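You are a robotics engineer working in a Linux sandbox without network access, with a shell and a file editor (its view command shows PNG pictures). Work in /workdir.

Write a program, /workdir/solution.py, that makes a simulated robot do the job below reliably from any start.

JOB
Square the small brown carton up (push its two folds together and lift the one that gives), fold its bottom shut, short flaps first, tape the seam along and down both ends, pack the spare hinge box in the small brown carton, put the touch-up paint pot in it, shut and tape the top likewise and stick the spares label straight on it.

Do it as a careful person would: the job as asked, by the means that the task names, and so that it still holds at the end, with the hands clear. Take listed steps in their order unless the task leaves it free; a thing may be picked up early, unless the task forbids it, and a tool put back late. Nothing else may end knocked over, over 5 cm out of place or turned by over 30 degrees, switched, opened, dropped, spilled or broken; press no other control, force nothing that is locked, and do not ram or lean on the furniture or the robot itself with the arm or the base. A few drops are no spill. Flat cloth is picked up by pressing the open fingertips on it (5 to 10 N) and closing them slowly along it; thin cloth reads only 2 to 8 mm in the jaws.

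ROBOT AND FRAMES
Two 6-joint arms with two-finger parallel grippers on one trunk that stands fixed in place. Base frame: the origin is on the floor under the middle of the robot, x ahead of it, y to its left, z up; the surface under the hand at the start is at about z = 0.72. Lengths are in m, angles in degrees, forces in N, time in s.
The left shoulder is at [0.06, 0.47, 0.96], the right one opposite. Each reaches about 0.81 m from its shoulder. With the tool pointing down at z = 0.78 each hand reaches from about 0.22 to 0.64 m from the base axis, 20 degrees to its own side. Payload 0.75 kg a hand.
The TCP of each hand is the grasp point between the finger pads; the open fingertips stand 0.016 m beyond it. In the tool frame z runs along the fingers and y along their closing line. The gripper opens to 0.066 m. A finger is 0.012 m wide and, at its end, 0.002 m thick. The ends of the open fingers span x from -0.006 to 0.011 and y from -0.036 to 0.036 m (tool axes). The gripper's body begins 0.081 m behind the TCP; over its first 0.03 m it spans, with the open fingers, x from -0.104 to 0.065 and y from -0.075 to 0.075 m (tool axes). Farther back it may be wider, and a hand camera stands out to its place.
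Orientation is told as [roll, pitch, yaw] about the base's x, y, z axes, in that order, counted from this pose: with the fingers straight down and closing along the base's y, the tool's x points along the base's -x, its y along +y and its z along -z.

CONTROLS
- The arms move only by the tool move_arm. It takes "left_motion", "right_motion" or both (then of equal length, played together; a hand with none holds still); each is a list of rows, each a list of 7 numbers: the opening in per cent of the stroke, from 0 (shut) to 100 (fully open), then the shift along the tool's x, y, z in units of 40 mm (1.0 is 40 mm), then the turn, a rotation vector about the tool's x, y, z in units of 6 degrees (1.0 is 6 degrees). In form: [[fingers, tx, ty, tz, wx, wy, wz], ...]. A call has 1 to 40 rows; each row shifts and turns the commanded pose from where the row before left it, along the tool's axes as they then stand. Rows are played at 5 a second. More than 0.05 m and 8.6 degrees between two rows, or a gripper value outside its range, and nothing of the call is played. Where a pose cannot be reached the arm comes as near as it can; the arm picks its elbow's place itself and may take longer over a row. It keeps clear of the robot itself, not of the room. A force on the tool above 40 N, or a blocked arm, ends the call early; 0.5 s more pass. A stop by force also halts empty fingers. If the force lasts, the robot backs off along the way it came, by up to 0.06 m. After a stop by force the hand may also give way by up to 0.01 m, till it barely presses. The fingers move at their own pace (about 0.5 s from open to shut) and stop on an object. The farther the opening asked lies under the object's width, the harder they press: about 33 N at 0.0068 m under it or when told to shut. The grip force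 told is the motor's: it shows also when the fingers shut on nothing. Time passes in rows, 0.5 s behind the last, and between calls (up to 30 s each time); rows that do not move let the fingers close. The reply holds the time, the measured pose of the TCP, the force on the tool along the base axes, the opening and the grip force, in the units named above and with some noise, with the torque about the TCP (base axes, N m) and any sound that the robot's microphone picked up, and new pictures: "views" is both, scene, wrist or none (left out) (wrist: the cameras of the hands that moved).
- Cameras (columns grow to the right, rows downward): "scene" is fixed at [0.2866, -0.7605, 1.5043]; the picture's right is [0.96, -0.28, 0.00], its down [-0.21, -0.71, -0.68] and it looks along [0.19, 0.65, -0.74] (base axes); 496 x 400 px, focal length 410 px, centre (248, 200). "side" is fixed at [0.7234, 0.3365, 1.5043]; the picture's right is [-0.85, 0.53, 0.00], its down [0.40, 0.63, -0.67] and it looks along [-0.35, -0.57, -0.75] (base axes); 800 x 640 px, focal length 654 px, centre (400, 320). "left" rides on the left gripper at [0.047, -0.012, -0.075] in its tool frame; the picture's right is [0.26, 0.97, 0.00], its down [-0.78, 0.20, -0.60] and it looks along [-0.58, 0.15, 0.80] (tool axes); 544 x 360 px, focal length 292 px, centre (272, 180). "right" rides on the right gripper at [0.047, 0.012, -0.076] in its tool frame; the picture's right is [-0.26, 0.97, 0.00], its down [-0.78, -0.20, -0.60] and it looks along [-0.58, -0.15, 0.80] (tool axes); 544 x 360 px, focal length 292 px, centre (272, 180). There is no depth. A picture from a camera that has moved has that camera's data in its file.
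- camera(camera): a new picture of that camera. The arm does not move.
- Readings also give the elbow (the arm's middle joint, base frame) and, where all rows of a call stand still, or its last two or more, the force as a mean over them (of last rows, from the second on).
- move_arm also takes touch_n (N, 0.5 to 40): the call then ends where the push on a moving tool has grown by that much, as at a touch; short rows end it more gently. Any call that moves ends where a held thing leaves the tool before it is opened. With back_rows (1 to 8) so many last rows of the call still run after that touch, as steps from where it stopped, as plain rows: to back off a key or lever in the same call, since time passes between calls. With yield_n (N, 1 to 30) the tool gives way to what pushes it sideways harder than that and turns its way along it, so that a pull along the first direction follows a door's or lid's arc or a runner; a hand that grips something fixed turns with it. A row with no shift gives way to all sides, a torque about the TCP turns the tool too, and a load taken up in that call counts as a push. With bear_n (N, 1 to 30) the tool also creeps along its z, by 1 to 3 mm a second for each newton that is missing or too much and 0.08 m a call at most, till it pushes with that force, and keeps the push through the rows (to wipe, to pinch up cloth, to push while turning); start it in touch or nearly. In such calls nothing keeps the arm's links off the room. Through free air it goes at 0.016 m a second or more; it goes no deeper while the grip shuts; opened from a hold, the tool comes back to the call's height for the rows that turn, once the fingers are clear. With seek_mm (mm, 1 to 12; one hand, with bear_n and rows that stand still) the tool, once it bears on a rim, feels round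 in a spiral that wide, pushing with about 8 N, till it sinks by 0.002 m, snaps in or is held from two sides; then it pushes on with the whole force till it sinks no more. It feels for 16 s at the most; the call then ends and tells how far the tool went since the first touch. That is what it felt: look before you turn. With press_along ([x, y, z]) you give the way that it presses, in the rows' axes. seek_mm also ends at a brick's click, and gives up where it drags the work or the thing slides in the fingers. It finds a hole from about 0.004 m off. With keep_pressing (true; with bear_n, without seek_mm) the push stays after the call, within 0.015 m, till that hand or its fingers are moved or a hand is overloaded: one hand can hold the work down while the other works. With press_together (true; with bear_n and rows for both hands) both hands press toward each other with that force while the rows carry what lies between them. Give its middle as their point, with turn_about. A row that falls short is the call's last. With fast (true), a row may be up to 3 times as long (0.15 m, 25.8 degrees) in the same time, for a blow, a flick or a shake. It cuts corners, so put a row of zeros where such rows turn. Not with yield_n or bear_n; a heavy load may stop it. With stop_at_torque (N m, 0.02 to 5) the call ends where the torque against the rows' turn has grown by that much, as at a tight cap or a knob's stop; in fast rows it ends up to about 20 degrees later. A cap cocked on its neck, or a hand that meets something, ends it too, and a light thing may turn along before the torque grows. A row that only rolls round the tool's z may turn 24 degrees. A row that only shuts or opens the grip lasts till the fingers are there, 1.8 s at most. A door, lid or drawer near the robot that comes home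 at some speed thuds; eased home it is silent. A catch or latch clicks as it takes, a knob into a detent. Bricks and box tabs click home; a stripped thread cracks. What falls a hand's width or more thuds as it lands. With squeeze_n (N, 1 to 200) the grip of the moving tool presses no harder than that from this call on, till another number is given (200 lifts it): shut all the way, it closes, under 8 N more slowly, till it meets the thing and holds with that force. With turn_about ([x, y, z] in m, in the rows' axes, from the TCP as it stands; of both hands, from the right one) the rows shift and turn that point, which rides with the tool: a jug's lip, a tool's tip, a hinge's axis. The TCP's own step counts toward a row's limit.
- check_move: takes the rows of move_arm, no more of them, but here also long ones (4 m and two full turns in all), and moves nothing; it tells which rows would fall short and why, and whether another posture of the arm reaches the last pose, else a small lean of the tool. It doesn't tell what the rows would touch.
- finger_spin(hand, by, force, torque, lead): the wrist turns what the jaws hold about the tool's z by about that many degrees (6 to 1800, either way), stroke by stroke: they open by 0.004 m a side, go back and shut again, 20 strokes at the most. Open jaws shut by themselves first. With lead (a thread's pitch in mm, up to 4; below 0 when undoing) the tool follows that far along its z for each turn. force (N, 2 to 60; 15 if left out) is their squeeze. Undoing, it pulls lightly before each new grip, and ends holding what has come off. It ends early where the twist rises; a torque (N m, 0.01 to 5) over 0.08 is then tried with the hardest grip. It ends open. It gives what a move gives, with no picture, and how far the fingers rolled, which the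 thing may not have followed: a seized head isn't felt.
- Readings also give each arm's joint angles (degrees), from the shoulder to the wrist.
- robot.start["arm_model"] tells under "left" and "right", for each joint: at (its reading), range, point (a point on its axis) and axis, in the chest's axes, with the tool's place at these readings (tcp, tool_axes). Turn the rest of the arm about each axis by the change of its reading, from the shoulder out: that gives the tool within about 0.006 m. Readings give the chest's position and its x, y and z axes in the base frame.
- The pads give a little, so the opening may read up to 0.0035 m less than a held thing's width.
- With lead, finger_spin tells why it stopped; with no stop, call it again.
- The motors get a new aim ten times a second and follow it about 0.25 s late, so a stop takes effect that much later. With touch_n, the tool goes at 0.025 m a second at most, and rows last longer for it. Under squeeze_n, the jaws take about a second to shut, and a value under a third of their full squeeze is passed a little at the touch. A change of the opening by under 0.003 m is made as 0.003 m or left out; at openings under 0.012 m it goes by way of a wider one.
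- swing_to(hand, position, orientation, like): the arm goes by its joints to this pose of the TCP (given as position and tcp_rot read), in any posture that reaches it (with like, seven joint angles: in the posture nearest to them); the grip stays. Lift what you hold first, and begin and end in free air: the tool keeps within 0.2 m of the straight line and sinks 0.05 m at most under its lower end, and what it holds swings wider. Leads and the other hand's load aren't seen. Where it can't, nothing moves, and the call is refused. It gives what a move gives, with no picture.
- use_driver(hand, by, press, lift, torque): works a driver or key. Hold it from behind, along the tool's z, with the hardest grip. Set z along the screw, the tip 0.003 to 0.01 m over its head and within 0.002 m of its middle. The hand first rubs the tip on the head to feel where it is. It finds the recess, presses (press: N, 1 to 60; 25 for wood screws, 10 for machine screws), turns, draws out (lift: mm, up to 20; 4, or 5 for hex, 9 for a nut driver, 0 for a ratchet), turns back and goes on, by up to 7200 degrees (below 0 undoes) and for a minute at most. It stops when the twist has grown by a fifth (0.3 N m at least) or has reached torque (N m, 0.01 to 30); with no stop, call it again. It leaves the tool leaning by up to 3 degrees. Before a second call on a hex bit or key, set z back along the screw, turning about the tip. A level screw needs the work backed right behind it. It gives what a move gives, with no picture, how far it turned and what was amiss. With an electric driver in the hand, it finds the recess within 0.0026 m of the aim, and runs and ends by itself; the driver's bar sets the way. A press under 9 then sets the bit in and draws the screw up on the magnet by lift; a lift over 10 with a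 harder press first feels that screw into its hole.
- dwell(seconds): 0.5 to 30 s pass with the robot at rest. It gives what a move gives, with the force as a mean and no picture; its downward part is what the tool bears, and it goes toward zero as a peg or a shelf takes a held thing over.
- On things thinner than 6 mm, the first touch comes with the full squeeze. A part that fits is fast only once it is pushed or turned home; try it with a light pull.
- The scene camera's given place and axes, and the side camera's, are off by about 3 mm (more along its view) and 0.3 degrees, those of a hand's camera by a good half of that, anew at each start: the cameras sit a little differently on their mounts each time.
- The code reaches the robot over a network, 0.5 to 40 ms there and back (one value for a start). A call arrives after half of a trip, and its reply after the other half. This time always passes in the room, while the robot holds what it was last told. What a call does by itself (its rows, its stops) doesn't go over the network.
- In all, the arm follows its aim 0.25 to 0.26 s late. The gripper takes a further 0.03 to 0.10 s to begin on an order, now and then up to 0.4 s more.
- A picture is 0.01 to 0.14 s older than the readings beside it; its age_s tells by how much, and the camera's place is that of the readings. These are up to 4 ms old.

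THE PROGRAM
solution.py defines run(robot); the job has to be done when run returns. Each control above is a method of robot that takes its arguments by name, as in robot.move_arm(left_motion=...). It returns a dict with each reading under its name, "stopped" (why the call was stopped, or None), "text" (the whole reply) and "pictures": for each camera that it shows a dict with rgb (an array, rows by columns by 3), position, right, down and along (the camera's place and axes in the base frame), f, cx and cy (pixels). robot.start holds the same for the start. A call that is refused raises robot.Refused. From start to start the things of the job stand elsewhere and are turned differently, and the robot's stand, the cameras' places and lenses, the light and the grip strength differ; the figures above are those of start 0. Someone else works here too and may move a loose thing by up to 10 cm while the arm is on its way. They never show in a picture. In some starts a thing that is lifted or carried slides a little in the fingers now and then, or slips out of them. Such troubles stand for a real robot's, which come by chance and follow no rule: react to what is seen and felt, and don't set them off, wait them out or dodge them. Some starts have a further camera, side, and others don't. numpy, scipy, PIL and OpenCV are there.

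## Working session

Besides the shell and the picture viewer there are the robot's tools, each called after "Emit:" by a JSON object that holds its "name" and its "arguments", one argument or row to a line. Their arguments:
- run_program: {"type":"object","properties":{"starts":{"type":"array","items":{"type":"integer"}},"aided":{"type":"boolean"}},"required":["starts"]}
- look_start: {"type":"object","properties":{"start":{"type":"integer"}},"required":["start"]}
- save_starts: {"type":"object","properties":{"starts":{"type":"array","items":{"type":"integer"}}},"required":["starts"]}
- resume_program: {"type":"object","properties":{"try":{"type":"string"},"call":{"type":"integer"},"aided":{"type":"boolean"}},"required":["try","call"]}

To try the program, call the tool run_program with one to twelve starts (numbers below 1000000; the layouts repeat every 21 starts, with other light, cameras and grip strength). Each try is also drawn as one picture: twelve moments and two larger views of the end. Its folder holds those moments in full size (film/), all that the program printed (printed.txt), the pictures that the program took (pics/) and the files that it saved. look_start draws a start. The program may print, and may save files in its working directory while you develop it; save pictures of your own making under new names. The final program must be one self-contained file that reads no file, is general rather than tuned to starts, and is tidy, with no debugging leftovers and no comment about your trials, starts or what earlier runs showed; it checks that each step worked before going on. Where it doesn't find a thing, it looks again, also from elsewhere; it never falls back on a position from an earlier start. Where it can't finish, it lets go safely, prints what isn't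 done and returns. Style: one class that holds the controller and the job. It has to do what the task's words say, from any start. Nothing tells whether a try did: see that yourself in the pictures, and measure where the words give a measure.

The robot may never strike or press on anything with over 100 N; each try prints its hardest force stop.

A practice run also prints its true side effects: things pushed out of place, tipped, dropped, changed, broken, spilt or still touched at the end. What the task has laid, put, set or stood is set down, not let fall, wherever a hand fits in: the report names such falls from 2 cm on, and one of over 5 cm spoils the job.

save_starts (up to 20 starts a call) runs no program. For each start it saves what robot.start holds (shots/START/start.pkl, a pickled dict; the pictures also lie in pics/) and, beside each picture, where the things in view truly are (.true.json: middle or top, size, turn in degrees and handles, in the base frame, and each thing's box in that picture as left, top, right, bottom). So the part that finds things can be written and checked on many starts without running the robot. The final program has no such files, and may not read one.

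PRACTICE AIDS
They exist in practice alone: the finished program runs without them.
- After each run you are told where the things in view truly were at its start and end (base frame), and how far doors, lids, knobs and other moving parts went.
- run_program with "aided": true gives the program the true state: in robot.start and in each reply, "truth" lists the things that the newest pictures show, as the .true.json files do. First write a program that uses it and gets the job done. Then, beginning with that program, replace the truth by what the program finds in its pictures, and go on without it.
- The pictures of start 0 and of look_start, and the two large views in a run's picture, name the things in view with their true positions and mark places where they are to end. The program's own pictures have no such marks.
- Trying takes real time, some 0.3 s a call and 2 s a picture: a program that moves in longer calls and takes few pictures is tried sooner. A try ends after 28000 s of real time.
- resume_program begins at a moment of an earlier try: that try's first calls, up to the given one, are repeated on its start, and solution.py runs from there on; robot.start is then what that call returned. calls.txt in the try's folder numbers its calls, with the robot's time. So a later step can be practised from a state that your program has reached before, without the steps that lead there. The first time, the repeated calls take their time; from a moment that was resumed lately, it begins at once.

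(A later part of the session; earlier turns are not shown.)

```bash
cd /workdir && cat src/m_ctl.py
```

```text
# ------------------------------------------------------------ the controller

# Spread of the unknowns: camera mount (mm, degrees), then the arm's errors as links() takes them.
ARM_SPREAD = vec(*[1.7] * 3, *[0.17] * 3, 1.2, 0.6, 0.8, 3, 2, 3, 3, 3, 2, 0.25, 0.25, 1.5, 1.5, 1.5)
ERROR_SPREAD = {'left': ARM_SPREAD, 'right': ARM_SPREAD, 'scene': vec(3, 3, 6, 0.3, 0.3, 0.3)}
# The soft joints (N m a degree) give way to a weight that the motors leave unborne (N, at a point on the tool),
# and come to rest some degrees short of their aim.
STIFFNESS = vec(1.3, 3.2, 3.2, 1.0, 1.0, 0.19)
UNBORNE = 6.0, -Z * 0.14
FRICTION = vec(0.03, 0.7, 0.48, 0.25, 0.2, 0.18)
SURVEY = {
    'left': [(63, 16, 94, -14, 58, 2), (64, 10, 81, -21, 83, -8), (22, 40, 45, 23, 110, -53),
             (29, -16, 104, 4, 72, -68), (-4, 1, 122, 79, 85, 6), (-2, 22, 83, 75, 94, 41),
             (53, 2, 106, 4, 30, 128), (52, 12, 98, 0, 72, 40)],
    'right': [(43, -15, 108, -2, 70, 91), (31, -16, 138, 48, 33, 27), (-25, 27, 75, 72, 105, 56),
              (-49, -15, 124, 61, 102, 10), (31, 47, 40, -5, 109, -29), (54, -3, 114, -55, 94, -40),
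              (-17, -33, 121, 2, 68, -97), (0, -8, 112, 0, 78, -5)],
}
# Where the hands' cameras look at the carton from. The last place serves a hand that looks alone.
SIDE_EYES = {'left': [vec(-0.1, 0.26, 0.34), vec(0.13, 0.3, 0.27)],
             'right': [vec(-0.1, -0.26, 0.34), vec(0.13, -0.24, 0.3)]}
END_EYES = {'left': [vec(-0.1, 0.26, 0.34), vec(-0.22, 0.16, 0.3), None],
            'right': [vec(-0.1, -0.26, 0.34), vec(0.22, -0.2, 0.3), None]}
PARK = vec(15, -25, 100, 0, 90, 0)
OPEN, SHUT = 100.0, 0.0
SLACK = {hand: np.zeros(3) for hand in HANDS}


class Mishap(Exception):
    """Something did not go as planned."""


class Job:
    """Controller and job. Poses are true poses (p, R) in the base frame; the arms' errors are calibrated out."""

    def __init__(self, robot):
        self.robot = robot
        self.reply = robot.start
        self.error = {name: np.zeros(len(spread)) for name, spread in ERROR_SPREAD.items()}
        self.grip = {hand: OPEN for hand in HANDS}
        self.command, self.goal, self.trim, self.way, self.press = {}, {}, {}, {}, {}
        self.load = {hand: (0.0, np.zeros(3)) for hand in HANDS}
        self.carried = {hand: NOTHING for hand in HANDS}
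        self.point = {hand: Z * TIP for hand in HANDS}
        self.held = {hand: None for hand in HANDS}
        self.unsure = set()
        # The things: their places, their bulk, and the poses that set them down where they were taken from.
        self.things, self.blocks, self.way_back = {}, {}, {}
        self.gun_home, self.in_hand, self.flip, self.label_laid = None, inverse(GUN_GRASP), 1, False
        # The carton: flaps holds the folds of its upper ones; the right, near, left and far one.
        self.lying, self.place, self.shear, self.rim, self.flaps = True, np.zeros(3), 2.0, HIGH_RIM, np.zeros(4)
        self.views, self.doubts = [], []
        for hand in HANDS:
            self.start_from_reading(hand)

    # ----- readings

    def call(self, control, **arguments):
        try:
            reply = getattr(self.robot, control)(**arguments)
        except self.robot.Refused as why:
            raise Mishap(why) from why
        if 'left_position' in reply:
            self.reply = reply
        return reply

    def joints(self, hand):
        return np.delete(np.array(self.reply[hand + '_joint angles'], float), 2)

    def read_pose(self, hand):
        turn = Rotation.from_euler('xyz', self.reply[hand + '_tcp_rot'], degrees=True).as_matrix()
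        return np.array(self.reply[hand + '_position'], float), turn @ DOWN

    def pose(self, hand):
        """Where the tool truly is."""
        return corrected(hand, self.joints(hand), self.error[hand][6:], *self.read_pose(hand))

    def aim(self, hand):
        """Where the tool was last sent."""
        return fk(hand, self.goal[hand], self.error[hand][6:])

    def opening(self, hand):
        return self.reply[hand + '_opening']

    def force(self, hand):
        return np.array(self.reply[hand + '_wrist_force'], float)

    def start_from_reading(self, hand):
        """Rows are steps from the last command, which after a stop is known only roughly."""
        self.unsure.add(hand)
        self.command[hand] = self.read_pose(hand)
        self.goal[hand] = self.joints(hand)
        self.trim[hand] = np.zeros(6)
        self.way[hand] = np.zeros(6)
        self.press[hand] = np.zeros(3)

    def take_stop(self, hands):
        """Goes on from where a call has fallen short. Only a flap that leaves the fingers is no mishap."""
        why = self.reply['stopped'] or ''
        for hand in HANDS if why else hands:
            self.start_from_reading(hand)
        if 'left the tool' in why:
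            hand = 'left' if 'left hand' in why else 'right' if 'right hand' in why else list(hands)[0]
            why = self.held[hand] and f'the {self.release(hand)} has slipped out of the fingers'
        if why:
            raise Mishap(why)

    def release(self, hand):
        """Notes that a hand is empty again, and tells what it held."""
        name, self.held[hand] = self.held[hand], None
        self.load[hand], self.carried[hand], self.point[hand] = (0.0, np.zeros(3)), NOTHING, Z * TIP
        if name in self.things:
            self.note(name, self.things[name])
        return name

    def send(self, hand, q):
        """Gives a hand in free air its command as a whole pose, in the posture of the joint readings q."""
        way = np.clip(self.way[hand] + (q - self.goal[hand]) / 0.3, -1, 1)
        p, R = fk(hand, q + self.lead(hand, q, np.zeros(3)) + FRICTION * way)
        turn = Rotation.from_matrix(R @ DOWN).as_euler('xyz', degrees=True)
        try:
            reply = self.call('swing_to', hand=hand, position=p.tolist(), orientation=turn.tolist(),
                              like=np.insert(q, 2, 0).tolist())
        except Mishap:
            return False
        if reply['stopped'] or np.abs(self.joints(hand) - q).max() > 20:
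            self.take_stop([hand])
            return False
        self.command[hand], self.goal[hand], self.way[hand] = (p, R), q, way
        self.unsure.discard(hand)
        return True

    # ----- motion

    def solve(self, hand, pose, near=None):
        q = ik(hand, pose[0], pose[1], self.goal[hand] if near is None else near, self.error[hand][6:])
        if q is None or joint_margin(q) < 1:
            raise Mishap(f'the {hand} hand cannot reach {np.round(pose[0], 3)} {q if q is None else q.round()}')
        return q

    def follow(self, lines, near, speed):
        """Joint rows {hand: q} from near along straight lines {hand: (pose, pose)}, the hands in step; they end
        with None where a pose is out of reach. Rows get shorter where a nearly straight wrist has to spin."""
        full = 1 / max(self.steps(*line, speed) for line in lines.values())
        rows, done, step = [near], 0.0, full
        while done < 1 - 1e-6:
            share = min(done + step, 1)
            row = {hand: ik(hand, *between(*line, share), rows[-1][hand], self.error[hand][6:]) for hand, line in lines.items()}
            if any(q is None for q in row.values()):
                return rows[1:] + [None]
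            if step > full / 7 and max(np.abs(q - rows[-1][hand]).max() for hand, q in row.items()) > 22:
                step /= 2
            else:
                rows, done, step = rows + [row], share, min(2 * step, full)
        return rows[1:]

    def room(self, hand, q, poses):
        """How freely, in degrees, the joints go from q through these poses; below 1 where they cannot."""
        path = [q]
        for line in zip([fk(hand, q, self.error[hand][6:])] + poses, poses):
            rows = self.follow({hand: line}, {hand: path[-1]}, 1.0)
            if rows[-1] is None:
                return -99
            path += [row[hand] for row in rows]
        return min(min(joint_margin(q), 2 + abs(q[4]), 75 - np.abs(q - last).max()) for last, q in zip([q] + path, path))

    def posture(self, hand, poses):
        """Joint readings for the first pose, in a wrist posture that lasts through the others."""
        choices = [ik(hand, *poses[0], q, self.error[hand][6:]) for q in ik_all(hand, *poses[0])]
        choices = [(self.room(hand, q, poses[1:]), q) for q in choices if q is not None]
        if not choices or max(room for room, q in choices) < 1:
            raise Mishap(f'the {hand} hand cannot reach {np.round(poses[0][0], 3)} {[(round(r), q.round()) for r, q in choices]}')
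        return max(choices, key=lambda c: min(c[0], 15) - np.abs(c[1] - self.goal[hand]).max() / 30)[1]

    @staticmethod
    def steps(a, b, speed):
        """How many rows the way from pose a to pose b takes; at speed 1 a row is 30 mm or 6.5 degrees."""
        return max(1, int(np.ceil(max(norm(b[0] - a[0]) / 0.03, angle_between(a[1], b[1]) / 6.5) / speed - 1e-3)))

    def by_joints(self, hand, q_from, q_to, speed=1.0):
        poses = [fk(hand, q_from + (q_to - q_from) * k / 8) for k in range(9)]
        pace = max(max(norm(b[0] - a[0]) / 0.03, angle_between(a[1], b[1]) / 6.5) for a, b in zip(poses, poses[1:]))
        n = max(1, int(np.ceil(max(pace * 8, np.abs(q_to - q_from).max() / 10) / speed)))
        return [q_from + (q_to - q_from) * k / n for k in range(1, n + 1)]

    def by_lines(self, stops, speed=1.0):
        """Joint rows along straight lines through the poses of stops {hand: poses}, the hands in step."""
        rows, now = [{hand: self.goal[hand] for hand in stops}], {hand: self.aim(hand) for hand in stops}
        for leg in range(max(len(poses) for poses in stops.values())):
            to = {hand: poses[min(leg, len(poses) - 1)] for hand, poses in stops.items()}
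            rows += self.follow({hand: (now[hand], to[hand]) for hand in stops}, rows[-1], speed)
            if rows[-1] is None or any(joint_margin(q) < 1 or np.abs(q - last[hand]).max() > 75
                                       for last, row in zip(rows, rows[1:]) for hand, q in row.items()):
                raise Mishap(f'a pose is out of reach {[(h, p[0].round(3), rows[-2][h].round()) for h, p in to.items()]}')
            now = to
        return {hand: [row[hand] for row in rows[1:]] for hand in stops}

    def lead(self, hand, q, press):
        """How far the soft joints must be aimed ahead to bear their load and to press (N, tool axes)."""
        torques = sum(joint_torques(hand, q, Z * weight, centre) for weight, centre in (UNBORNE, self.load[hand]) if weight)
        if press.any():
            torques += joint_torques(hand, q, fk(hand, q)[1] @ press, self.point[hand])
        return torques / STIFFNESS + self.trim[hand]

    def play(self, rows, grip=None, press=None, rest=0, gradually=False, **options):
        """Plays joint rows {hand: [q]}, aiming ahead of sag and friction. Tells whether they all ran.

        press {hand: force in the tool's axes} is reached over the first rows and lasts till it is changed.
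        grip {hand: per cent} is asked for at once, or gradually over the rows.
        """
        before, grip_before = dict(self.press), dict(self.grip)
        self.grip.update(grip or {})
        self.press.update(press or {})
        count = max(len(qs) for qs in rows.values()) + rest
        motions, states = {}, {}
        for hand, qs in rows.items():
            (p0, R0), q0, way = self.command[hand], self.goal[hand], self.way[hand]
            motions[hand], states[hand] = [], []
            for k, q in enumerate(list(qs) + [qs[-1] if len(qs) else q0] * (count - len(qs))):
                way = np.clip(way + (q - q0) / 0.3, -1, 1)
                force = before[hand] + (self.press[hand] - before[hand]) * min(1, (k + 1) / min(count, 4))
                p, R = fk(hand, q + self.lead(hand, q, force) + FRICTION * way) if len(qs) else (p0, R0)
                shift, turn = R0.T @ (p - p0), np.degrees(log_rot(R0.T @ R))
                shift, turn = shift * min(1, 0.049 / (norm(shift) + 1e-9)), turn * min(1, 8.5 / (norm(turn) + 1e-9))
                fingers = np.interp(k + 1, [0, len(qs) if gradually else 1], [grip_before[hand], self.grip[hand]])
                motions[hand].append([float(fingers), *(shift / 0.04).tolist(), *(turn / 6).tolist()])
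                p0, R0, q0 = p0 + R0 @ shift, R0 @ rotvec(np.radians(turn)), q
                states[hand].append(((p0, R0), q0, way))
        for first in range(0, count, 40):
            last = min(first + 40, count) - 1
            for hand in rows:
                self.command[hand], self.goal[hand], self.way[hand] = states[hand][last]
            reply = self.call('move_arm', **{hand + '_motion': motions[hand][first:last + 1] for hand in rows},
                              **options)
            if reply['stopped'] or 'out of reach' in reply['text']:
                self.take_stop(rows)
                return False
        for hand in rows:
            if np.abs(self.goal[hand] - self.joints(hand)).max() > 20:  # the wrist has taken another posture
                self.goal[hand] = self.solve(hand, self.aim(hand), self.joints(hand))
        return True

    def move(self, speed=1.0, left=None, right=None, push=None, **options):
        """Moves one hand or both along straight lines; each is given a pose or a list of poses.

        push {hand: force in the base's axes} is what the hands press with from now on.
        """
        stops = {hand: way if isinstance(way, list) else [way]
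                 for hand, way in zip(HANDS, (left, right)) if way is not None}
        for hand in push or {}:
            stops.setdefault(hand, [self.aim(hand)])
        press = {hand: stops[hand][-1][1].T @ force for hand, force in (push or {}).items()}
        return self.play(self.by_lines(stops, speed), press=press, **options)

    def stay(self, **push):
        """Hands in touch stay where they have got to, and press with just the given force."""
        for hand in push:
            self.goal[hand], self.way[hand], self.trim[hand] = self.joints(hand), np.zeros(6), np.zeros(6)
        return self.move(push=push, rest=1)

    def shift(self, hand, step, speed=1.0, **options):
        p, R = self.aim(hand)
        return self.move(speed, **{hand: (p + step, R)}, **options)

    def swing(self, left=None, right=None, speed=1.0, **options):
        """Moves one hand or both by their joints, in free air: to joint readings, to a pose,
        or to the first of a list of poses that are to follow."""
        rows = {}
        for hand, to in zip(HANDS, (left, right)):
            if to is not None:
                self.trim[hand] = np.zeros(6)
                q = to if isinstance(to, np.ndarray) else self.posture(hand, to if isinstance(to, list) else [to])
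                rows[hand] = self.by_joints(hand, self.goal[hand], q, speed)
        return self.play(rows, **options)

    def balls(self, hand, q):
        return arm_balls(hand, q, self.error[hand][6:], np.vstack([hand_balls(0.066), self.carried[hand]]))

    def obstacles(self, *but):
        return [one for name, blocks in self.blocks.items() if name not in but for one in blocks]

    def clearance(self, hand, q, other=None):
        """The least gap between this arm at joint readings q and the room, the things and the other arm."""
        other_hand = HANDS[hand == 'left']
        balls = self.balls(hand, q)
        return min(gap_to_blocks(balls, FIXTURES + self.obstacles()),
                   gap_between(balls, self.balls(other_hand, self.goal[other_hand] if other is None else other)))

    def route(self, hand, q_to):
        """Joint readings by way of which the arm gets to q_to with room to spare; or None."""
        q_from = self.goal[hand]
        ends = [(q, self.clearance(hand, q)) for q in (q_from, q_to)]

        def free(a, b):
            n = int(np.abs(b - a).max() / 4) + 2
            for k in sorted(range(1, n), key=lambda k: k % 4):
                q = a + (b - a) * k / n
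                need = min([0.03] + [gap - 0.004 + 0.001 * np.abs(q - end).max() for end, gap in ends])
                if self.clearance(hand, q) < need:
                    return False
            return True

        def raised(q, by):
            return np.clip(q + vec(-0.4 * by * np.sign(q[0]), -by, 0, 0, 0, 0), JOINT_LOW + 2, JOINT_HIGH - 2)

        detours = [[]] + [[raised((q_from + q_to) / 2, by)] for by in (10, 20, 35)]
        detours += [[raised(q_from, by), raised(q_to, by)] for by in (10, 20, 35, 50)]
        detours += [[vec(*PARK[:3], *q_from[3:]), vec(*PARK[:3], *q_to[3:])],
                    [raised(q_from, 20), vec(*PARK[:3], *q_from[3:]), vec(*PARK[:3], *q_to[3:]), raised(q_to, 20)]]
        random = np.random.default_rng(0)
        detours += [[raised(q + random.normal(size=6) * vec(12, 8, 15, 25, 25, 25), 20) for q in (q_from, q_to)]
                    for _ in range(150)]
        for way in detours:
            stops = [q_from]
            for q in way + [q_to]:
                a = stops[-1]
                if a[4] * q[4] < 0:  # the wrist passes its straight posture with the other joints at rest
                    middle = a + (q - a) * a[4] / (a[4] - q[4])
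                    stops += [middle + vec(0, 0, 0, 0, bend * np.sign(a[4]), 0) for bend in (14, -18)]
                stops.append(q)
            if all(free(a, b) for a, b in zip(stops, stops[1:])):
                return stops
        return None

    def take_route(self, hand, stops, speed, **options):
        """Goes through the joint readings of a route. Tells whether the arm got to its end."""
        rows = []
        for a, b in zip(stops, stops[1:]):
            if a[4] * b[4] > 0:
                rows += self.by_joints(hand, a, b, speed)
            elif self.play({hand: rows or [a]}, **options):
                self.send(hand, b)
                rows = list(np.linspace(self.goal[hand], b, 5)[1:])
            else:
                return False
        return self.play({hand: rows}, **options) and np.abs(self.goal[hand] - stops[-1]).max() < 1

    def travel(self, left=None, right=None, speed=1.2, grip=None, **options):
        """Like swing, but round whatever is in the way; one arm after the other."""
        targets = {hand: to if isinstance(to, np.ndarray) else self.posture(hand, to if isinstance(to, list) else [to])
                   for hand, to in zip(HANDS, (left, right)) if to is not None}
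        for hand in sorted(targets, key=lambda hand: -self.clearance(hand, targets[hand])):
            fingers = {hand: (grip or {}).get(hand, self.grip[hand])}
            for _ in range(3):
                self.trim[hand] = np.zeros(6)
                stops = self.route(hand, targets[hand])
                if stops is None:
                    raise Mishap(f'the {hand} arm finds no free way')
                if self.take_route(hand, stops, speed, grip=fingers, **options):
                    break
            else:
                raise Mishap(f'the {hand} arm does not get to its place')
            if hand in self.unsure:
                self.send(hand, targets[hand])

    def settle(self, *hands, within=0.0015):
        """Makes up for what the soft joints lag behind their goal. For use in free air."""
        for _ in range(3):
            off = [hand for hand in hands if norm(self.pose(hand)[0] - self.aim(hand)[0]) > within
                   or angle_between(self.pose(hand)[1], self.aim(hand)[1]) > 1.0]
            if not off:
                break
            for hand in off:
                lag = np.clip(self.goal[hand] - self.joints(hand), -2, 2)
                lag[np.abs(lag) < 0.08] = 0
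                self.trim[hand] = np.clip(self.trim[hand] + 0.9 * lag, -2, 2)
                self.way[hand] = np.clip(self.way[hand] + lag / 0.3, -1, 1)
            self.play({hand: [self.goal[hand]] for hand in off}, rest=1)

    def fingers(self, left=None, right=None, **options):
        grip = {hand: value for hand, value in zip(HANDS, (left, right)) if value is not None}
        self.play({hand: [] for hand in grip}, grip=grip, rest=3, **options)

    def let_go(self, *hands):
        self.fingers(**{hand: OPEN for hand in hands})
        self.move(0.7, **{hand: backed(self.aim(hand), 0.06) for hand in hands})

    def withdraw(self, *hands):
        """Takes hands up and out of the way."""
        self.travel(**{hand: vec(*PARK[:3], *self.goal[hand][3:]) for hand in hands})

    # ----- cameras

    def placed(self, view):
        view['p'], view['R'] = camera_pose(view, self.error[view['name']])
        return view

    def look(self, name):
        picture = self.call('camera', camera=name)['pictures'][name]
        return self.placed(make_view(name, picture, *((self.joints(name), self.opening(name)) if name in HANDS else ())))

    def survey(self):
        """Pictures of the table from many postures of both arms."""
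        views = []
        for k, (left, right) in enumerate(zip(SURVEY['left'], SURVEY['right'])):
            self.swing(vec(*left), vec(*right), speed=1.2, rest=2)
            views += [self.look(hand) for hand in HANDS]
            if k == 3:
                views.append(self.look('scene'))
        return views

    def calibrate(self, views):
        """Finds the errors of the arms and cameras that make the pictures agree with each other."""
        names = list(ERROR_SPREAD)
        spread = np.concatenate([ERROR_SPREAD[name] for name in names])
        cuts = np.cumsum([len(ERROR_SPREAD[name]) for name in names])[:-1]
        pairs = [(a, b, *match(a, b, 50)) for a, b in itertools.combinations(views, 2)]
        pairs = [pair for pair in pairs if len(pair[2]) >= 6]

        def residuals(x):
            self.error = dict(zip(names, np.split(x, cuts)))
            for view in views:
                self.placed(view)
            return np.concatenate([epipolar_error(a, b, rays(a, pa), rays(b, pb)) for a, b, pa, pb in pairs])

        x = np.concatenate([self.error[name] for name in names])
        for scale in (20, 10, 5, 2.5, 1.5, 1, 1):
            r = residuals(x)
            jacobian = np.array([(residuals(x + e * 1e-3) - r) / 1e-3 for e in np.eye(len(x))]).T
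            step = np.zeros(len(x))
            for _ in range(8):
                weight = 1 / (1 + ((r + jacobian @ step) / scale) ** 2) ** 2 / max(scale, 1.5) ** 2
                step = -np.linalg.solve(jacobian.T @ (jacobian * weight[:, None]) + np.diag(spread ** -2.0),
                                        jacobian.T @ (weight * r) + x / spread ** 2)
            x = x + step
        return int(np.sum(np.abs(residuals(x)) < 1.5))
```

```bash
cd /workdir && cat src/r_tape.py src/s_pack.py src/t_job.py
```

```text
    # ----- tape

    def hoisting(self, place):
        """Poses that raise the gun by its handle till it hangs nose down. Held level, it would turn in the fingers."""
        def way(roll):
            poses = []
            for pitch in (0, 12, 25, 38, 50):
                R = rot(Z, place[2]) @ rot(Y, pitch) @ rot(X, roll * min(pitch / 18, 1))
                handle = at(place, *GUN_GRASP[0][:2], GUN_HEIGHT + GUN_GRASP[0][2] + 0.012 + 0.21 * sind(pitch))
                poses.append(compose((handle - R @ GUN_GRASP[0], R), inverse(self.in_hand)))
            return poses

        def room(poses):
            return max([self.room('right', q, poses) for q in ik_all('right', *poses[0])], default=-99)

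        return max(map(way, (0, 10, -10, 20, -20)), key=lambda poses: min(room(poses), 25))

    def grasp_gun(self):
        """Takes the gun by its handle and hoists it."""
        place = self.find('gun', 'right')
        lying = at(place, height=GUN_HEIGHT), rot(Z, place[2])
        grasp, self.in_hand = compose(lying, GUN_GRASP), inverse(GUN_GRASP)
        hoist = self.hoisting(place)
        self.travel(right=[shifted(grasp, Z * 0.07), grasp] + hoist, grip=dict(right=80), rest=2)
        if not self.still_there('gun', 'right'):
            raise Mishap('the gun has been moved')
        if self.gun_home is None or norm(at(place) - at(self.gun_home)) > 0.045:
            self.gun_home = place
        self.move(0.6, right=grasp)
        self.settle('right')
        self.fingers(right=SHUT, squeeze_n=200)
        if not 0.016 < self.opening('right') < 0.028:
            raise Mishap('the fingers have missed the gun')
        self.hold_gun(compose(inverse(self.pose('right')), lying))
        self.move(0.6, right=hoist)
        self.see_gun_in_hand()

    def take_gun(self):
        """Takes the gun while the left hand keeps the flaps down."""
        for _ in range(4):
            try:
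                return self.grasp_gun()
            except Mishap as why:
                if self.held['right']:
                    raise
                print(f'Taking the gun again: {why}.')
                self.stay(left=-Z * 5)
                self.back_off('right')
        raise Mishap('the gun cannot be taken')

    def see_gun_in_hand(self):
        """Finds from its red handle how far the gun has turned and slid between the fingers."""
        def in_hand(x):
            return compose((vec(x[0], x[3], x[1]), rot(Y, x[2])), inverse(GUN_GRASP))

        def misses(x):
            p, R = compose(tool, in_hand(x))
            corners = project(view, p + HANDLE @ R.T)
            outward = [unit((b - a)[::-1] * (-1, 1)) for a, b in zip(corners, corners[1:])]
            return np.concatenate([np.max([(outline - a) @ n for a, n in zip(corners, outward)], axis=0), x / spread])

        view, tool, spread = self.look('right'), self.pose('right'), vec(0.01, 0.01, 10, 0.002)
        outline, x = red_outline(view), vec(0, 0, -6, 0)
        for scale in (20, 4, 1.5):
            x = least_squares(misses, x, x_scale=spread, loss='cauchy', f_scale=scale).x
        if np.sum(np.abs(misses(x)) < 3) < 200:
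            raise Mishap('the gun is not to be seen in the fingers')
        self.hold_gun(in_hand(x))

    def hold_gun(self, in_hand):
        self.in_hand, self.held['right'] = in_hand, 'gun'
        self.load['right'] = 5.4, in_hand[0] + in_hand[1] @ vec(-0.026, -0.009, 0)
        self.point['right'] = in_hand[0] + in_hand[1] @ ROLLER
        self.carried['right'] = placed_balls(in_hand, GUN_BALLS)
        self.blocks.pop('gun', None)

    def put_back(self, hand):
        """Sets what a hand holds down where it was taken from."""
        name = self.held[hand]
        if name == 'gun':
            way = self.hoisting(self.gun_home)[::-1]
            self.way_back[name], self.things[name] = way + [shifted(way[-1], -Z * 0.012)], self.gun_home
        way = self.way_back[name]
        self.travel(**{hand: way}, speed=0.8)
        self.move(0.5, **{hand: way[:-1]})
        self.release(hand)
        self.move(0.2, **{hand: way[-1]}, rest=2)
        self.fingers(**{hand: 80 if name == 'gun' else OPEN})
        self.shift(hand, Z * 0.07, 0.6)

    def roller(self):
        """Where the gun's roller is, in the carton's axes and from the middle of its top."""
        p, R = self.pose('right')
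        return rot(Z, -self.place[2]) @ (p + R @ self.point['right'] - at(self.place, height=self.rim + 0.002))

    def rolling(self, along, height, slope, aside=0.0):
        gun = gun_at(moved(self.place, 0, aside), along, self.rim + 0.002 + height, slope)
        return compose(gun, inverse(self.in_hand))

    def tape_seam(self):
        """Runs the gun up the far end, along the seam and down the near end, and cuts the tape there."""
        (a, b), r, end, aside = axes(self.place), ROLLER_RADIUS, LONG / 2 + CARD, [0.0]

        def roll_to(stops, force, speed=0.3, **options):
            self.move(speed, right=[self.rolling(*stop, aside[0]) for stop in stops], push=dict(right=force), **options)
            aside[0] = np.clip(aside[0] - 0.6 * self.roller()[1], -0.012, 0.012)
            return 'snap' in self.reply['text']

        def catch_up():
            lag = self.goal['right'][0] - self.joints('right')[0]
            self.trim['right'][0] = np.clip(self.trim['right'][0] + 0.8 * lag, -3, 3)

        steep = next((slope for slope in (104, 101, 98) if elbow_bend('right', self.rolling(end + r, -0.03, slope)) > 70), 95)
        self.travel(right=[self.rolling(*stop) for stop in ((end + 0.04, 0.03, 90), (end + 0.03, -0.04, steep), (0, r, 75),
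                                                            (-end - r, -0.05, 35))], speed=0.8, rest=2)
        self.see_gun_in_hand()
        self.move(0.5, right=self.rolling(end + 0.03, -0.04, steep))
        self.settle('right')
        roll_to([(end + r, -0.04, steep)], a * 0)
        roll_to([(end + r, -0.04, steep)], -a * 5.5, rest=5)
        roll_to([(end + r, 0, steep)], -a * 5.5)
        low = np.clip(-self.roller()[2], 0, 0.015)
        roll_to([(end + r * 0.8, r * 0.6 + low, steep - 4), (end + r * 0.3, r + low + 0.002, steep - 8)], -a * 2.5, 0.15)
        roll_to([(end - 0.006, r + low, 84)], -a)
        roll_to([(end - 0.008, r, 80)], -Z * 9 - a, rest=2)
        roll_to([(end - 0.04, r, 78)], -Z * 11 - a)
        # The roller now keeps the flaps down: the left hand makes way and holds the carton beside the seam.
        hold = fingertip(at(self.place, 0, 0.062, self.rim + 0.002), leaning(rot(Z, 30) @ b, 45), x=0.005)
        self.shift('left', Z * 0.025, 0.3, push=dict(left=a * 0))
        self.move(0.6, left=shifted(hold, Z * 0.025), grip=dict(left=SHUT))
        self.move(0.3, left=hold)
        self.move(push=dict(left=-Z * 9), rest=3)
        for along, slope, force in ((0.04, 78, 11), (0, 78, 11), (-0.04, 75, 11), (-0.08, 60, 10), (-0.105, 45, 8)):
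            catch_up()
            roll_to([(along, r, slope)], -Z * force - a)
        catch_up()
        roll_to([(-end + 0.004, r, 37)], -Z * 7 - a, 0.2)
        roll_to([(-end - r * 0.8, r * 0.5, 35), (-end - r - 0.002, -0.008, 34)], -Z * 3 - a, 0.15)
        self.trim['right'][0] = 0
        roll_to([(-end - r, -0.01, 34)], a * 5.5 - Z * 3, 0.2, rest=4)
        roll_to([(-end - r, -0.05, 34)], a * 5.5 - Z * 2, 0.2)
        for slope in (43, 48, 53, 58, 64):
            if roll_to([(-end - r, -0.05, slope)], a * 5.5, 0.4, rest=1):
                break
        roll_to([(-end - 0.04, -0.04, slope), (-end - 0.06, 0.08, 60)], a * 0, 0.45)
        self.move(0.5, left=[shifted(hold, Z * 0.03), shifted(hold, Z * 0.1 + b * 0.06)], push=dict(left=a * 0))

    def taped_at(self, along):
        """Whether the last pictures show tape on both sides of the seam: on the top or, beyond it, on an end wall."""
        (a, b), side = axes(self.place), np.sign(along)
        pose = ((at(self.place, along, 0, self.rim + 0.003), frame(Z, y=b)) if abs(along) < LONG / 2
                else (at(self.place, side * (LONG / 2 + CARD), 0, self.rim - 0.022), frame(a * side, y=b)))
        panels = standing_panels(self.place, self.rim, np.full(4, 90))
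        return tape_shows(self.views, pose, panels) > 0.5

    def shut_and_tape(self):
        """Shuts the upper end and tapes it; once more where some of the tape does not show."""
        for _ in range(2):
            self.shut_flaps()
            self.take_gun()
            self.tape_seam()
            self.put_back('right')
            self.see_carton(*HANDS, eyes=END_EYES)
            on_top = [self.taped_at(along) for along in (-0.1, -0.05, 0, 0.05, 0.1)]
            if not any(on_top):
                raise Mishap('no tape is on the seam')
            if all(on_top) and self.taped_at(-LONG) and self.taped_at(LONG):
                return
        self.doubts.append(f'the tape on the {"bottom" if self.rim == HIGH_RIM else "top"} does not show all along')

    # ----- turning over

    def turn_over(self):
        """Turns the carton, end over end, onto its taped bottom."""
        if self.rim == LOW_RIM:
            return
        half = SHORT / 2 + 0.002

        def stop(place, height, roll):
            b = axes(place)[1]
            return at(place, height=height), b, rot(b, roll) @ -Z, 12 * cosd(roll)

        def bulk(height, roll, rim):
            return lambda place: [balls_on(standing_panels(place, rim, np.zeros(4))),
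                                  self.pinched_bulk(stop(place, height, roll), half + 0.02)]

        xs, ys, headings = (-0.03, -0.015, 0), (-0.02, 0, 0.02), (0, 8, 16)
        start = self.roomiest(vec(0.355, -0.08, -4), bulk(0.128, 0, HIGH_RIM), xs, ys, headings)
        end = self.roomiest(vec(0.36, -0.085, -4), bulk(0.061, 180, LOW_RIM), xs, ys, headings)
        for _ in range(3):
            self.slide(start, 90, half, HIGH_RIM - 0.07)
            self.see_carton(*HANDS)
            if self.is_at(start, 0.015, 7):
                break
        high = vec(0.36, -0.08, 0)
        stops = [stop(self.place, 0.128, 0), stop(self.place, 0.145, 0)]
        stops += [stop(high, 0.2, roll) for roll in range(0, 181, 30)] + [stop(end, 0.09, 180), stop(end, 0.061, 180)]
        self.pinch_and_turn(stops, half, 10)
        self.place, self.rim, self.flaps = end, LOW_RIM, np.zeros(4)
        self.see_carton(*HANDS)

    # ----- packing

    def pick_up(self, name, height, like):
        """Takes the box or the pot with the right hand, in a posture near to like."""
        place, choices = self.find(name, 'right'), []
        towards = (place[2], place[2] + 180) if name == 'box' else (90, -90)
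        for toward, (tilt, above) in itertools.product(towards, ((28, 28), (23, 15), (33, 45))):
            grasp, over = ((at(place, height=height + up), leaning(rot(Z, toward) @ X, lean))
                           for up, lean in ((0, tilt), (0.1, above)))
            way = [backed(shifted((grasp[0], over[1]), Z * 0.02), 0.08), grasp, over]
            choices += [(min(self.room('right', q, way[1:]), 12) + 200 * min(self.clearance('right', q), 0.02)
                         - abs(tilt - 28) / 2 - np.abs(q[3:] - like[3:]).max() / 100, q, way)
                        for q in ik_all('right', *way[0])]
        if not choices:
            raise Mishap(f'the {name} is out of reach')
        _, q, way = max(choices, key=lambda choice: choice[0])
        self.travel(right=self.solve('right', way[0], q), grip=dict(right=OPEN), rest=2)
        if not self.still_there(name, 'right'):
            raise Mishap(f'the {name} has been moved')
        self.move(0.6, right=way[1])
        self.settle('right')
        self.fingers(right=SHUT, squeeze_n=15)
        if not 0.046 < self.opening('right') < 0.056:
            raise Mishap(f'the fingers have missed the {name}')
        self.held['right'], self.way_back[name] = name, way[:0:-1]
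        del self.blocks[name]
        self.move(0.6, right=way[2])

    def pack(self, name):
        """Sets the box down on the right of the carton's floor, or the pot on the left: there the short
        flaps pass them."""
        side, height = (-1, 0.039) if name == 'box' else (1, 0.05)
        steps = (list(zip((0.005, 0.015, 0.036, 0.038), (10, 17, 28, 28))) if name == 'box'
                 else list(zip((0.015, 0.02, 0.042, 0.044), (28,) * 4)))

        def way_in():
            return [(at(self.place, 0, side * across, height + up), leaning(-axes(self.place)[1] * side, tilt))
                    for (across, tilt), up in zip(steps, (0.22, 0.165, 0.09, 0.006))]

        if name in self.things and not self.held['right']:
            self.pick_up(name, height, self.posture('right', way_in()))
        if self.held['right']:
            self.carried['right'] = np.array([(0, 0, 0.02, 0.055)])
            self.travel(right=way_in(), speed=0.8)
            self.settle('right')
            if self.opening('right') < 0.04:
                raise Mishap(f'the {self.release("right")} has slipped out of the fingers')
            self.things.pop(name, None)
            self.move(0.4, right=way_in()[1:])
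            self.release('right')
            self.fingers(right=OPEN, squeeze_n=200)
            self.move(0.6, right=way_in()[2::-1])
            self.see_carton(*HANDS)

    # ----- the label

    def nipping(self, point, along, tilt):
        """The left fingers, one above the other, on the end of a label that runs off along a direction."""
        return fingertip(point, frame(along * cosd(tilt) - Z * sind(tilt), x=np.cross(Z, along) * self.flip))

    def take_label(self):
        """Peels the label off its feeder by the end that stands out."""
        place, choices = self.find('feeder', 'left'), []
        along, end = axes(place)[1], at(place, 0, -0.044, 0.078)
        for self.flip in (1, -1):
            way = [self.nipping(end + along * ahead + Z * up, along, 28) for ahead, up in
                   ((-0.05, 0.005), (0, 0), (0.002, 0.02), (0.01, 0.045), (0.025, 0.075), (0.035, 0.1), (0.03, 0.13))]
            choices += [(min(self.room('left', q, way[1:]), 20) + 100 * min(self.clearance('left', q), 0.05), q, way, self.flip)
                        for q in ik_all('left', *way[0])]
        if not choices:
            raise Mishap('the label is out of reach')
        _, q, way, self.flip = max(choices, key=lambda choice: choice[0])
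        self.travel(left=self.solve('left', way[0], q), grip=dict(left=45))
        self.settle('left')
        self.move(0.3, left=way[1])
        self.settle('left')
        self.fingers(left=SHUT)
        self.held['left'], self.way_back['label'] = 'label', way[:0:-1]
        self.move(0.3, left=way[2:])
        views = self.look_at(end + along * 0.07 + Z * 0.08, dict(right=[vec(0, -0.3, 0.2), vec(0.08, -0.3, 0.25)]))
        if self.label_in(views, (at(place, height=0.075), frame(Z, x=along)))[1] > 0.2:
            self.release('left')
            raise Mishap('the label is still on its feeder')

    @staticmethod
    def label_in(views, pose):
        """How far from a pose the label is turned in some pictures, and how well it shows."""
        x, quality = fit(views, lambda x: posed(LABEL, compose(pose, (vec(*x[:2], 0), rot(Z, x[2])))),
                         (0, 0, 0), (0.018, 0.018, 15), (0.006, 0.006, 3), plane=pose[1].T[:2])
        return x[2], quality

    def label_pose(self, along=0.0, across=0.0, height=0.0):
        """A pose by the label's place, on the left long flap."""
        return at(self.place, along, 0.043 + across, self.rim + 0.0025 + height), rot(Z, self.place[2])

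    def dab(self, along, across, height=0.0):
        toward = rot(Z, 25) @ -axes(self.place)[1]
        return fingertip(self.label_pose(along, across, height)[0], leaning(toward, 35), x=0.005)

    def lay_label(self):
        """Lays the label down in line with the seam, and lets it go once the right hand has pressed it on."""
        def laying(along, height, tilt):
            return self.nipping(self.label_pose(along, 0, height)[0], axes(self.place)[0], tilt)

        arc = [laying(0.057 - 0.101 * cosd(rise), 0.101 * sind(rise) + 0.001, tilt)
               for rise, tilt in ((28, 15), (20, 16), (12, 20), (6, 26), (3.5, 29))]
        self.carried['left'] = np.array([(0, 0, 0.06, 0.045), (0, 0, 0.1, 0.04)])
        self.travel(left=[shifted(arc[0], Z * 0.04)] + arc, speed=0.7)
        self.settle('left')
        self.release('left')
        self.label_laid = True
        self.move(0.3, left=arc)
        self.travel(right=[self.dab(0.025, 0, 0.05), self.dab(0.025, 0), self.dab(-0.05, 0)], grip=dict(right=SHUT))
        self.move(0.4, right=self.dab(0.025, 0))
        self.move(push=dict(right=-Z * 6), rest=2)
        self.move(0.2, left=laying(-0.044, 0.01, 29), grip=dict(left=20), rest=2)
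        self.move(0.2, left=laying(-0.075, 0.014, 29))
        self.move(0.5, left=laying(-0.1, 0.07, 29))
        self.withdraw('left')
        self.move(0.4, right=self.dab(0.025, 0, 0.015), push=dict(right=Z * 0))

    def stick_label(self):
        """Sticks the label on the shut top, presses it down all over and checks that it is straight."""
        if self.label_laid:
            self.travel(right=[self.dab(0.025, 0, 0.05), self.dab(0.025, 0), self.dab(-0.05, 0)], grip=dict(right=SHUT))
        else:
            if not self.held['left']:
                self.take_label()
            self.see_carton('right')
            self.lay_label()
        for spot in ((0, 0), (-0.025, 0), (-0.047, -0.022), (-0.047, 0.022), (0.047, 0.022), (0.047, -0.022)):
            self.move(0.6, right=[self.dab(*spot, 0.015), self.dab(*spot, 0.002)])
            self.move(0.3, right=self.dab(*spot), push=dict(right=-Z * 5), rest=3)
            self.move(0.4, right=self.dab(*spot, 0.015), push=dict(right=Z * 0))
        self.shift('right', Z * 0.06)
        self.see_carton(*HANDS)
        turn, quality = self.label_in(self.views, self.label_pose(height=0.001))
        if quality < 0.18:
            self.doubts.append('the label does not show on the carton')
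        elif abs(turn) > 5:
            self.doubts.append(f'the label is {abs(turn):.0f} degrees askew')

    # ----- the job

    def back_off(self, hand):
        """Eases a hand off, opens it unless it carries something, and takes it clear."""
        with suppress(Mishap):
            self.stay(**{hand: np.zeros(3)})
            if not self.held[hand] and self.opening(hand) > 0.0012:
                self.fingers(**{hand: OPEN}, squeeze_n=200)
        for step in (Z * 0.04 if self.held[hand] else Z * 0.015 - self.aim(hand)[1][:, 2] * 0.04, Z * 0.07, Z * 0.07):
            if self.clearance(hand, self.goal[hand]) < 0.03:
                with suppress(Mishap):
                    self.shift(hand, step, 0.5)

    def recover(self):
        """After a mishap: takes the hands clear, puts the gun back and sees how the carton stands."""
        for hand in HANDS:
            self.back_off(hand)
        if self.held['right'] == 'gun':
            self.put_back('right')
        free = [hand for hand in HANDS if not self.held[hand]]
        self.see_carton(*free)
        if self.flaps[::2].max() > 85 and not any(self.taped_at(along) for along in (-0.08, 0, 0.08)):
            self.flaps[::2] = np.minimum(self.flaps[::2], 45)
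            self.see_carton(*free)

    def persist(self, step, *arguments):
        """Does a step, going on from what is seen after each mishap."""
        for _ in range(5):
            try:
                return step(*arguments)
            except Mishap as why:
                print(f'Going on after a mishap: {why}.')
                self.recover()
        return step(*arguments)

    def work(self):
        steps = [('squaring the carton up', self.square_up),
                 ('standing it bottom up', self.stand_up),
                 ('shutting and taping its bottom', self.shut_and_tape),
                 ('turning it over', self.turn_over),
                 ('packing the hinge box', self.pack, 'box'),
                 ('packing the paint pot', self.pack, 'pot'),
                 ('shutting and taping its top', self.shut_and_tape),
                 ('sticking the label on', self.stick_label)]
        try:
            self.see_all()
            while steps:
                self.persist(*steps[0][1:])
                steps.pop(0)
        except Mishap as why:
            print(f'Giving up: {why}.')
        for hand in HANDS:
            self.back_off(hand)
        for hand in HANDS:
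            with suppress(Mishap):
                if self.held[hand]:
                    self.put_back(hand)
                self.withdraw(hand)
        for step in steps:
            print(f'Not done: {step[0]}.')
        for doubt in self.doubts:
            print(f'In doubt: {doubt}.')
        if not steps:
            print('The carton is packed, taped and labelled.')


def run(robot):
    Job(robot).work()
```

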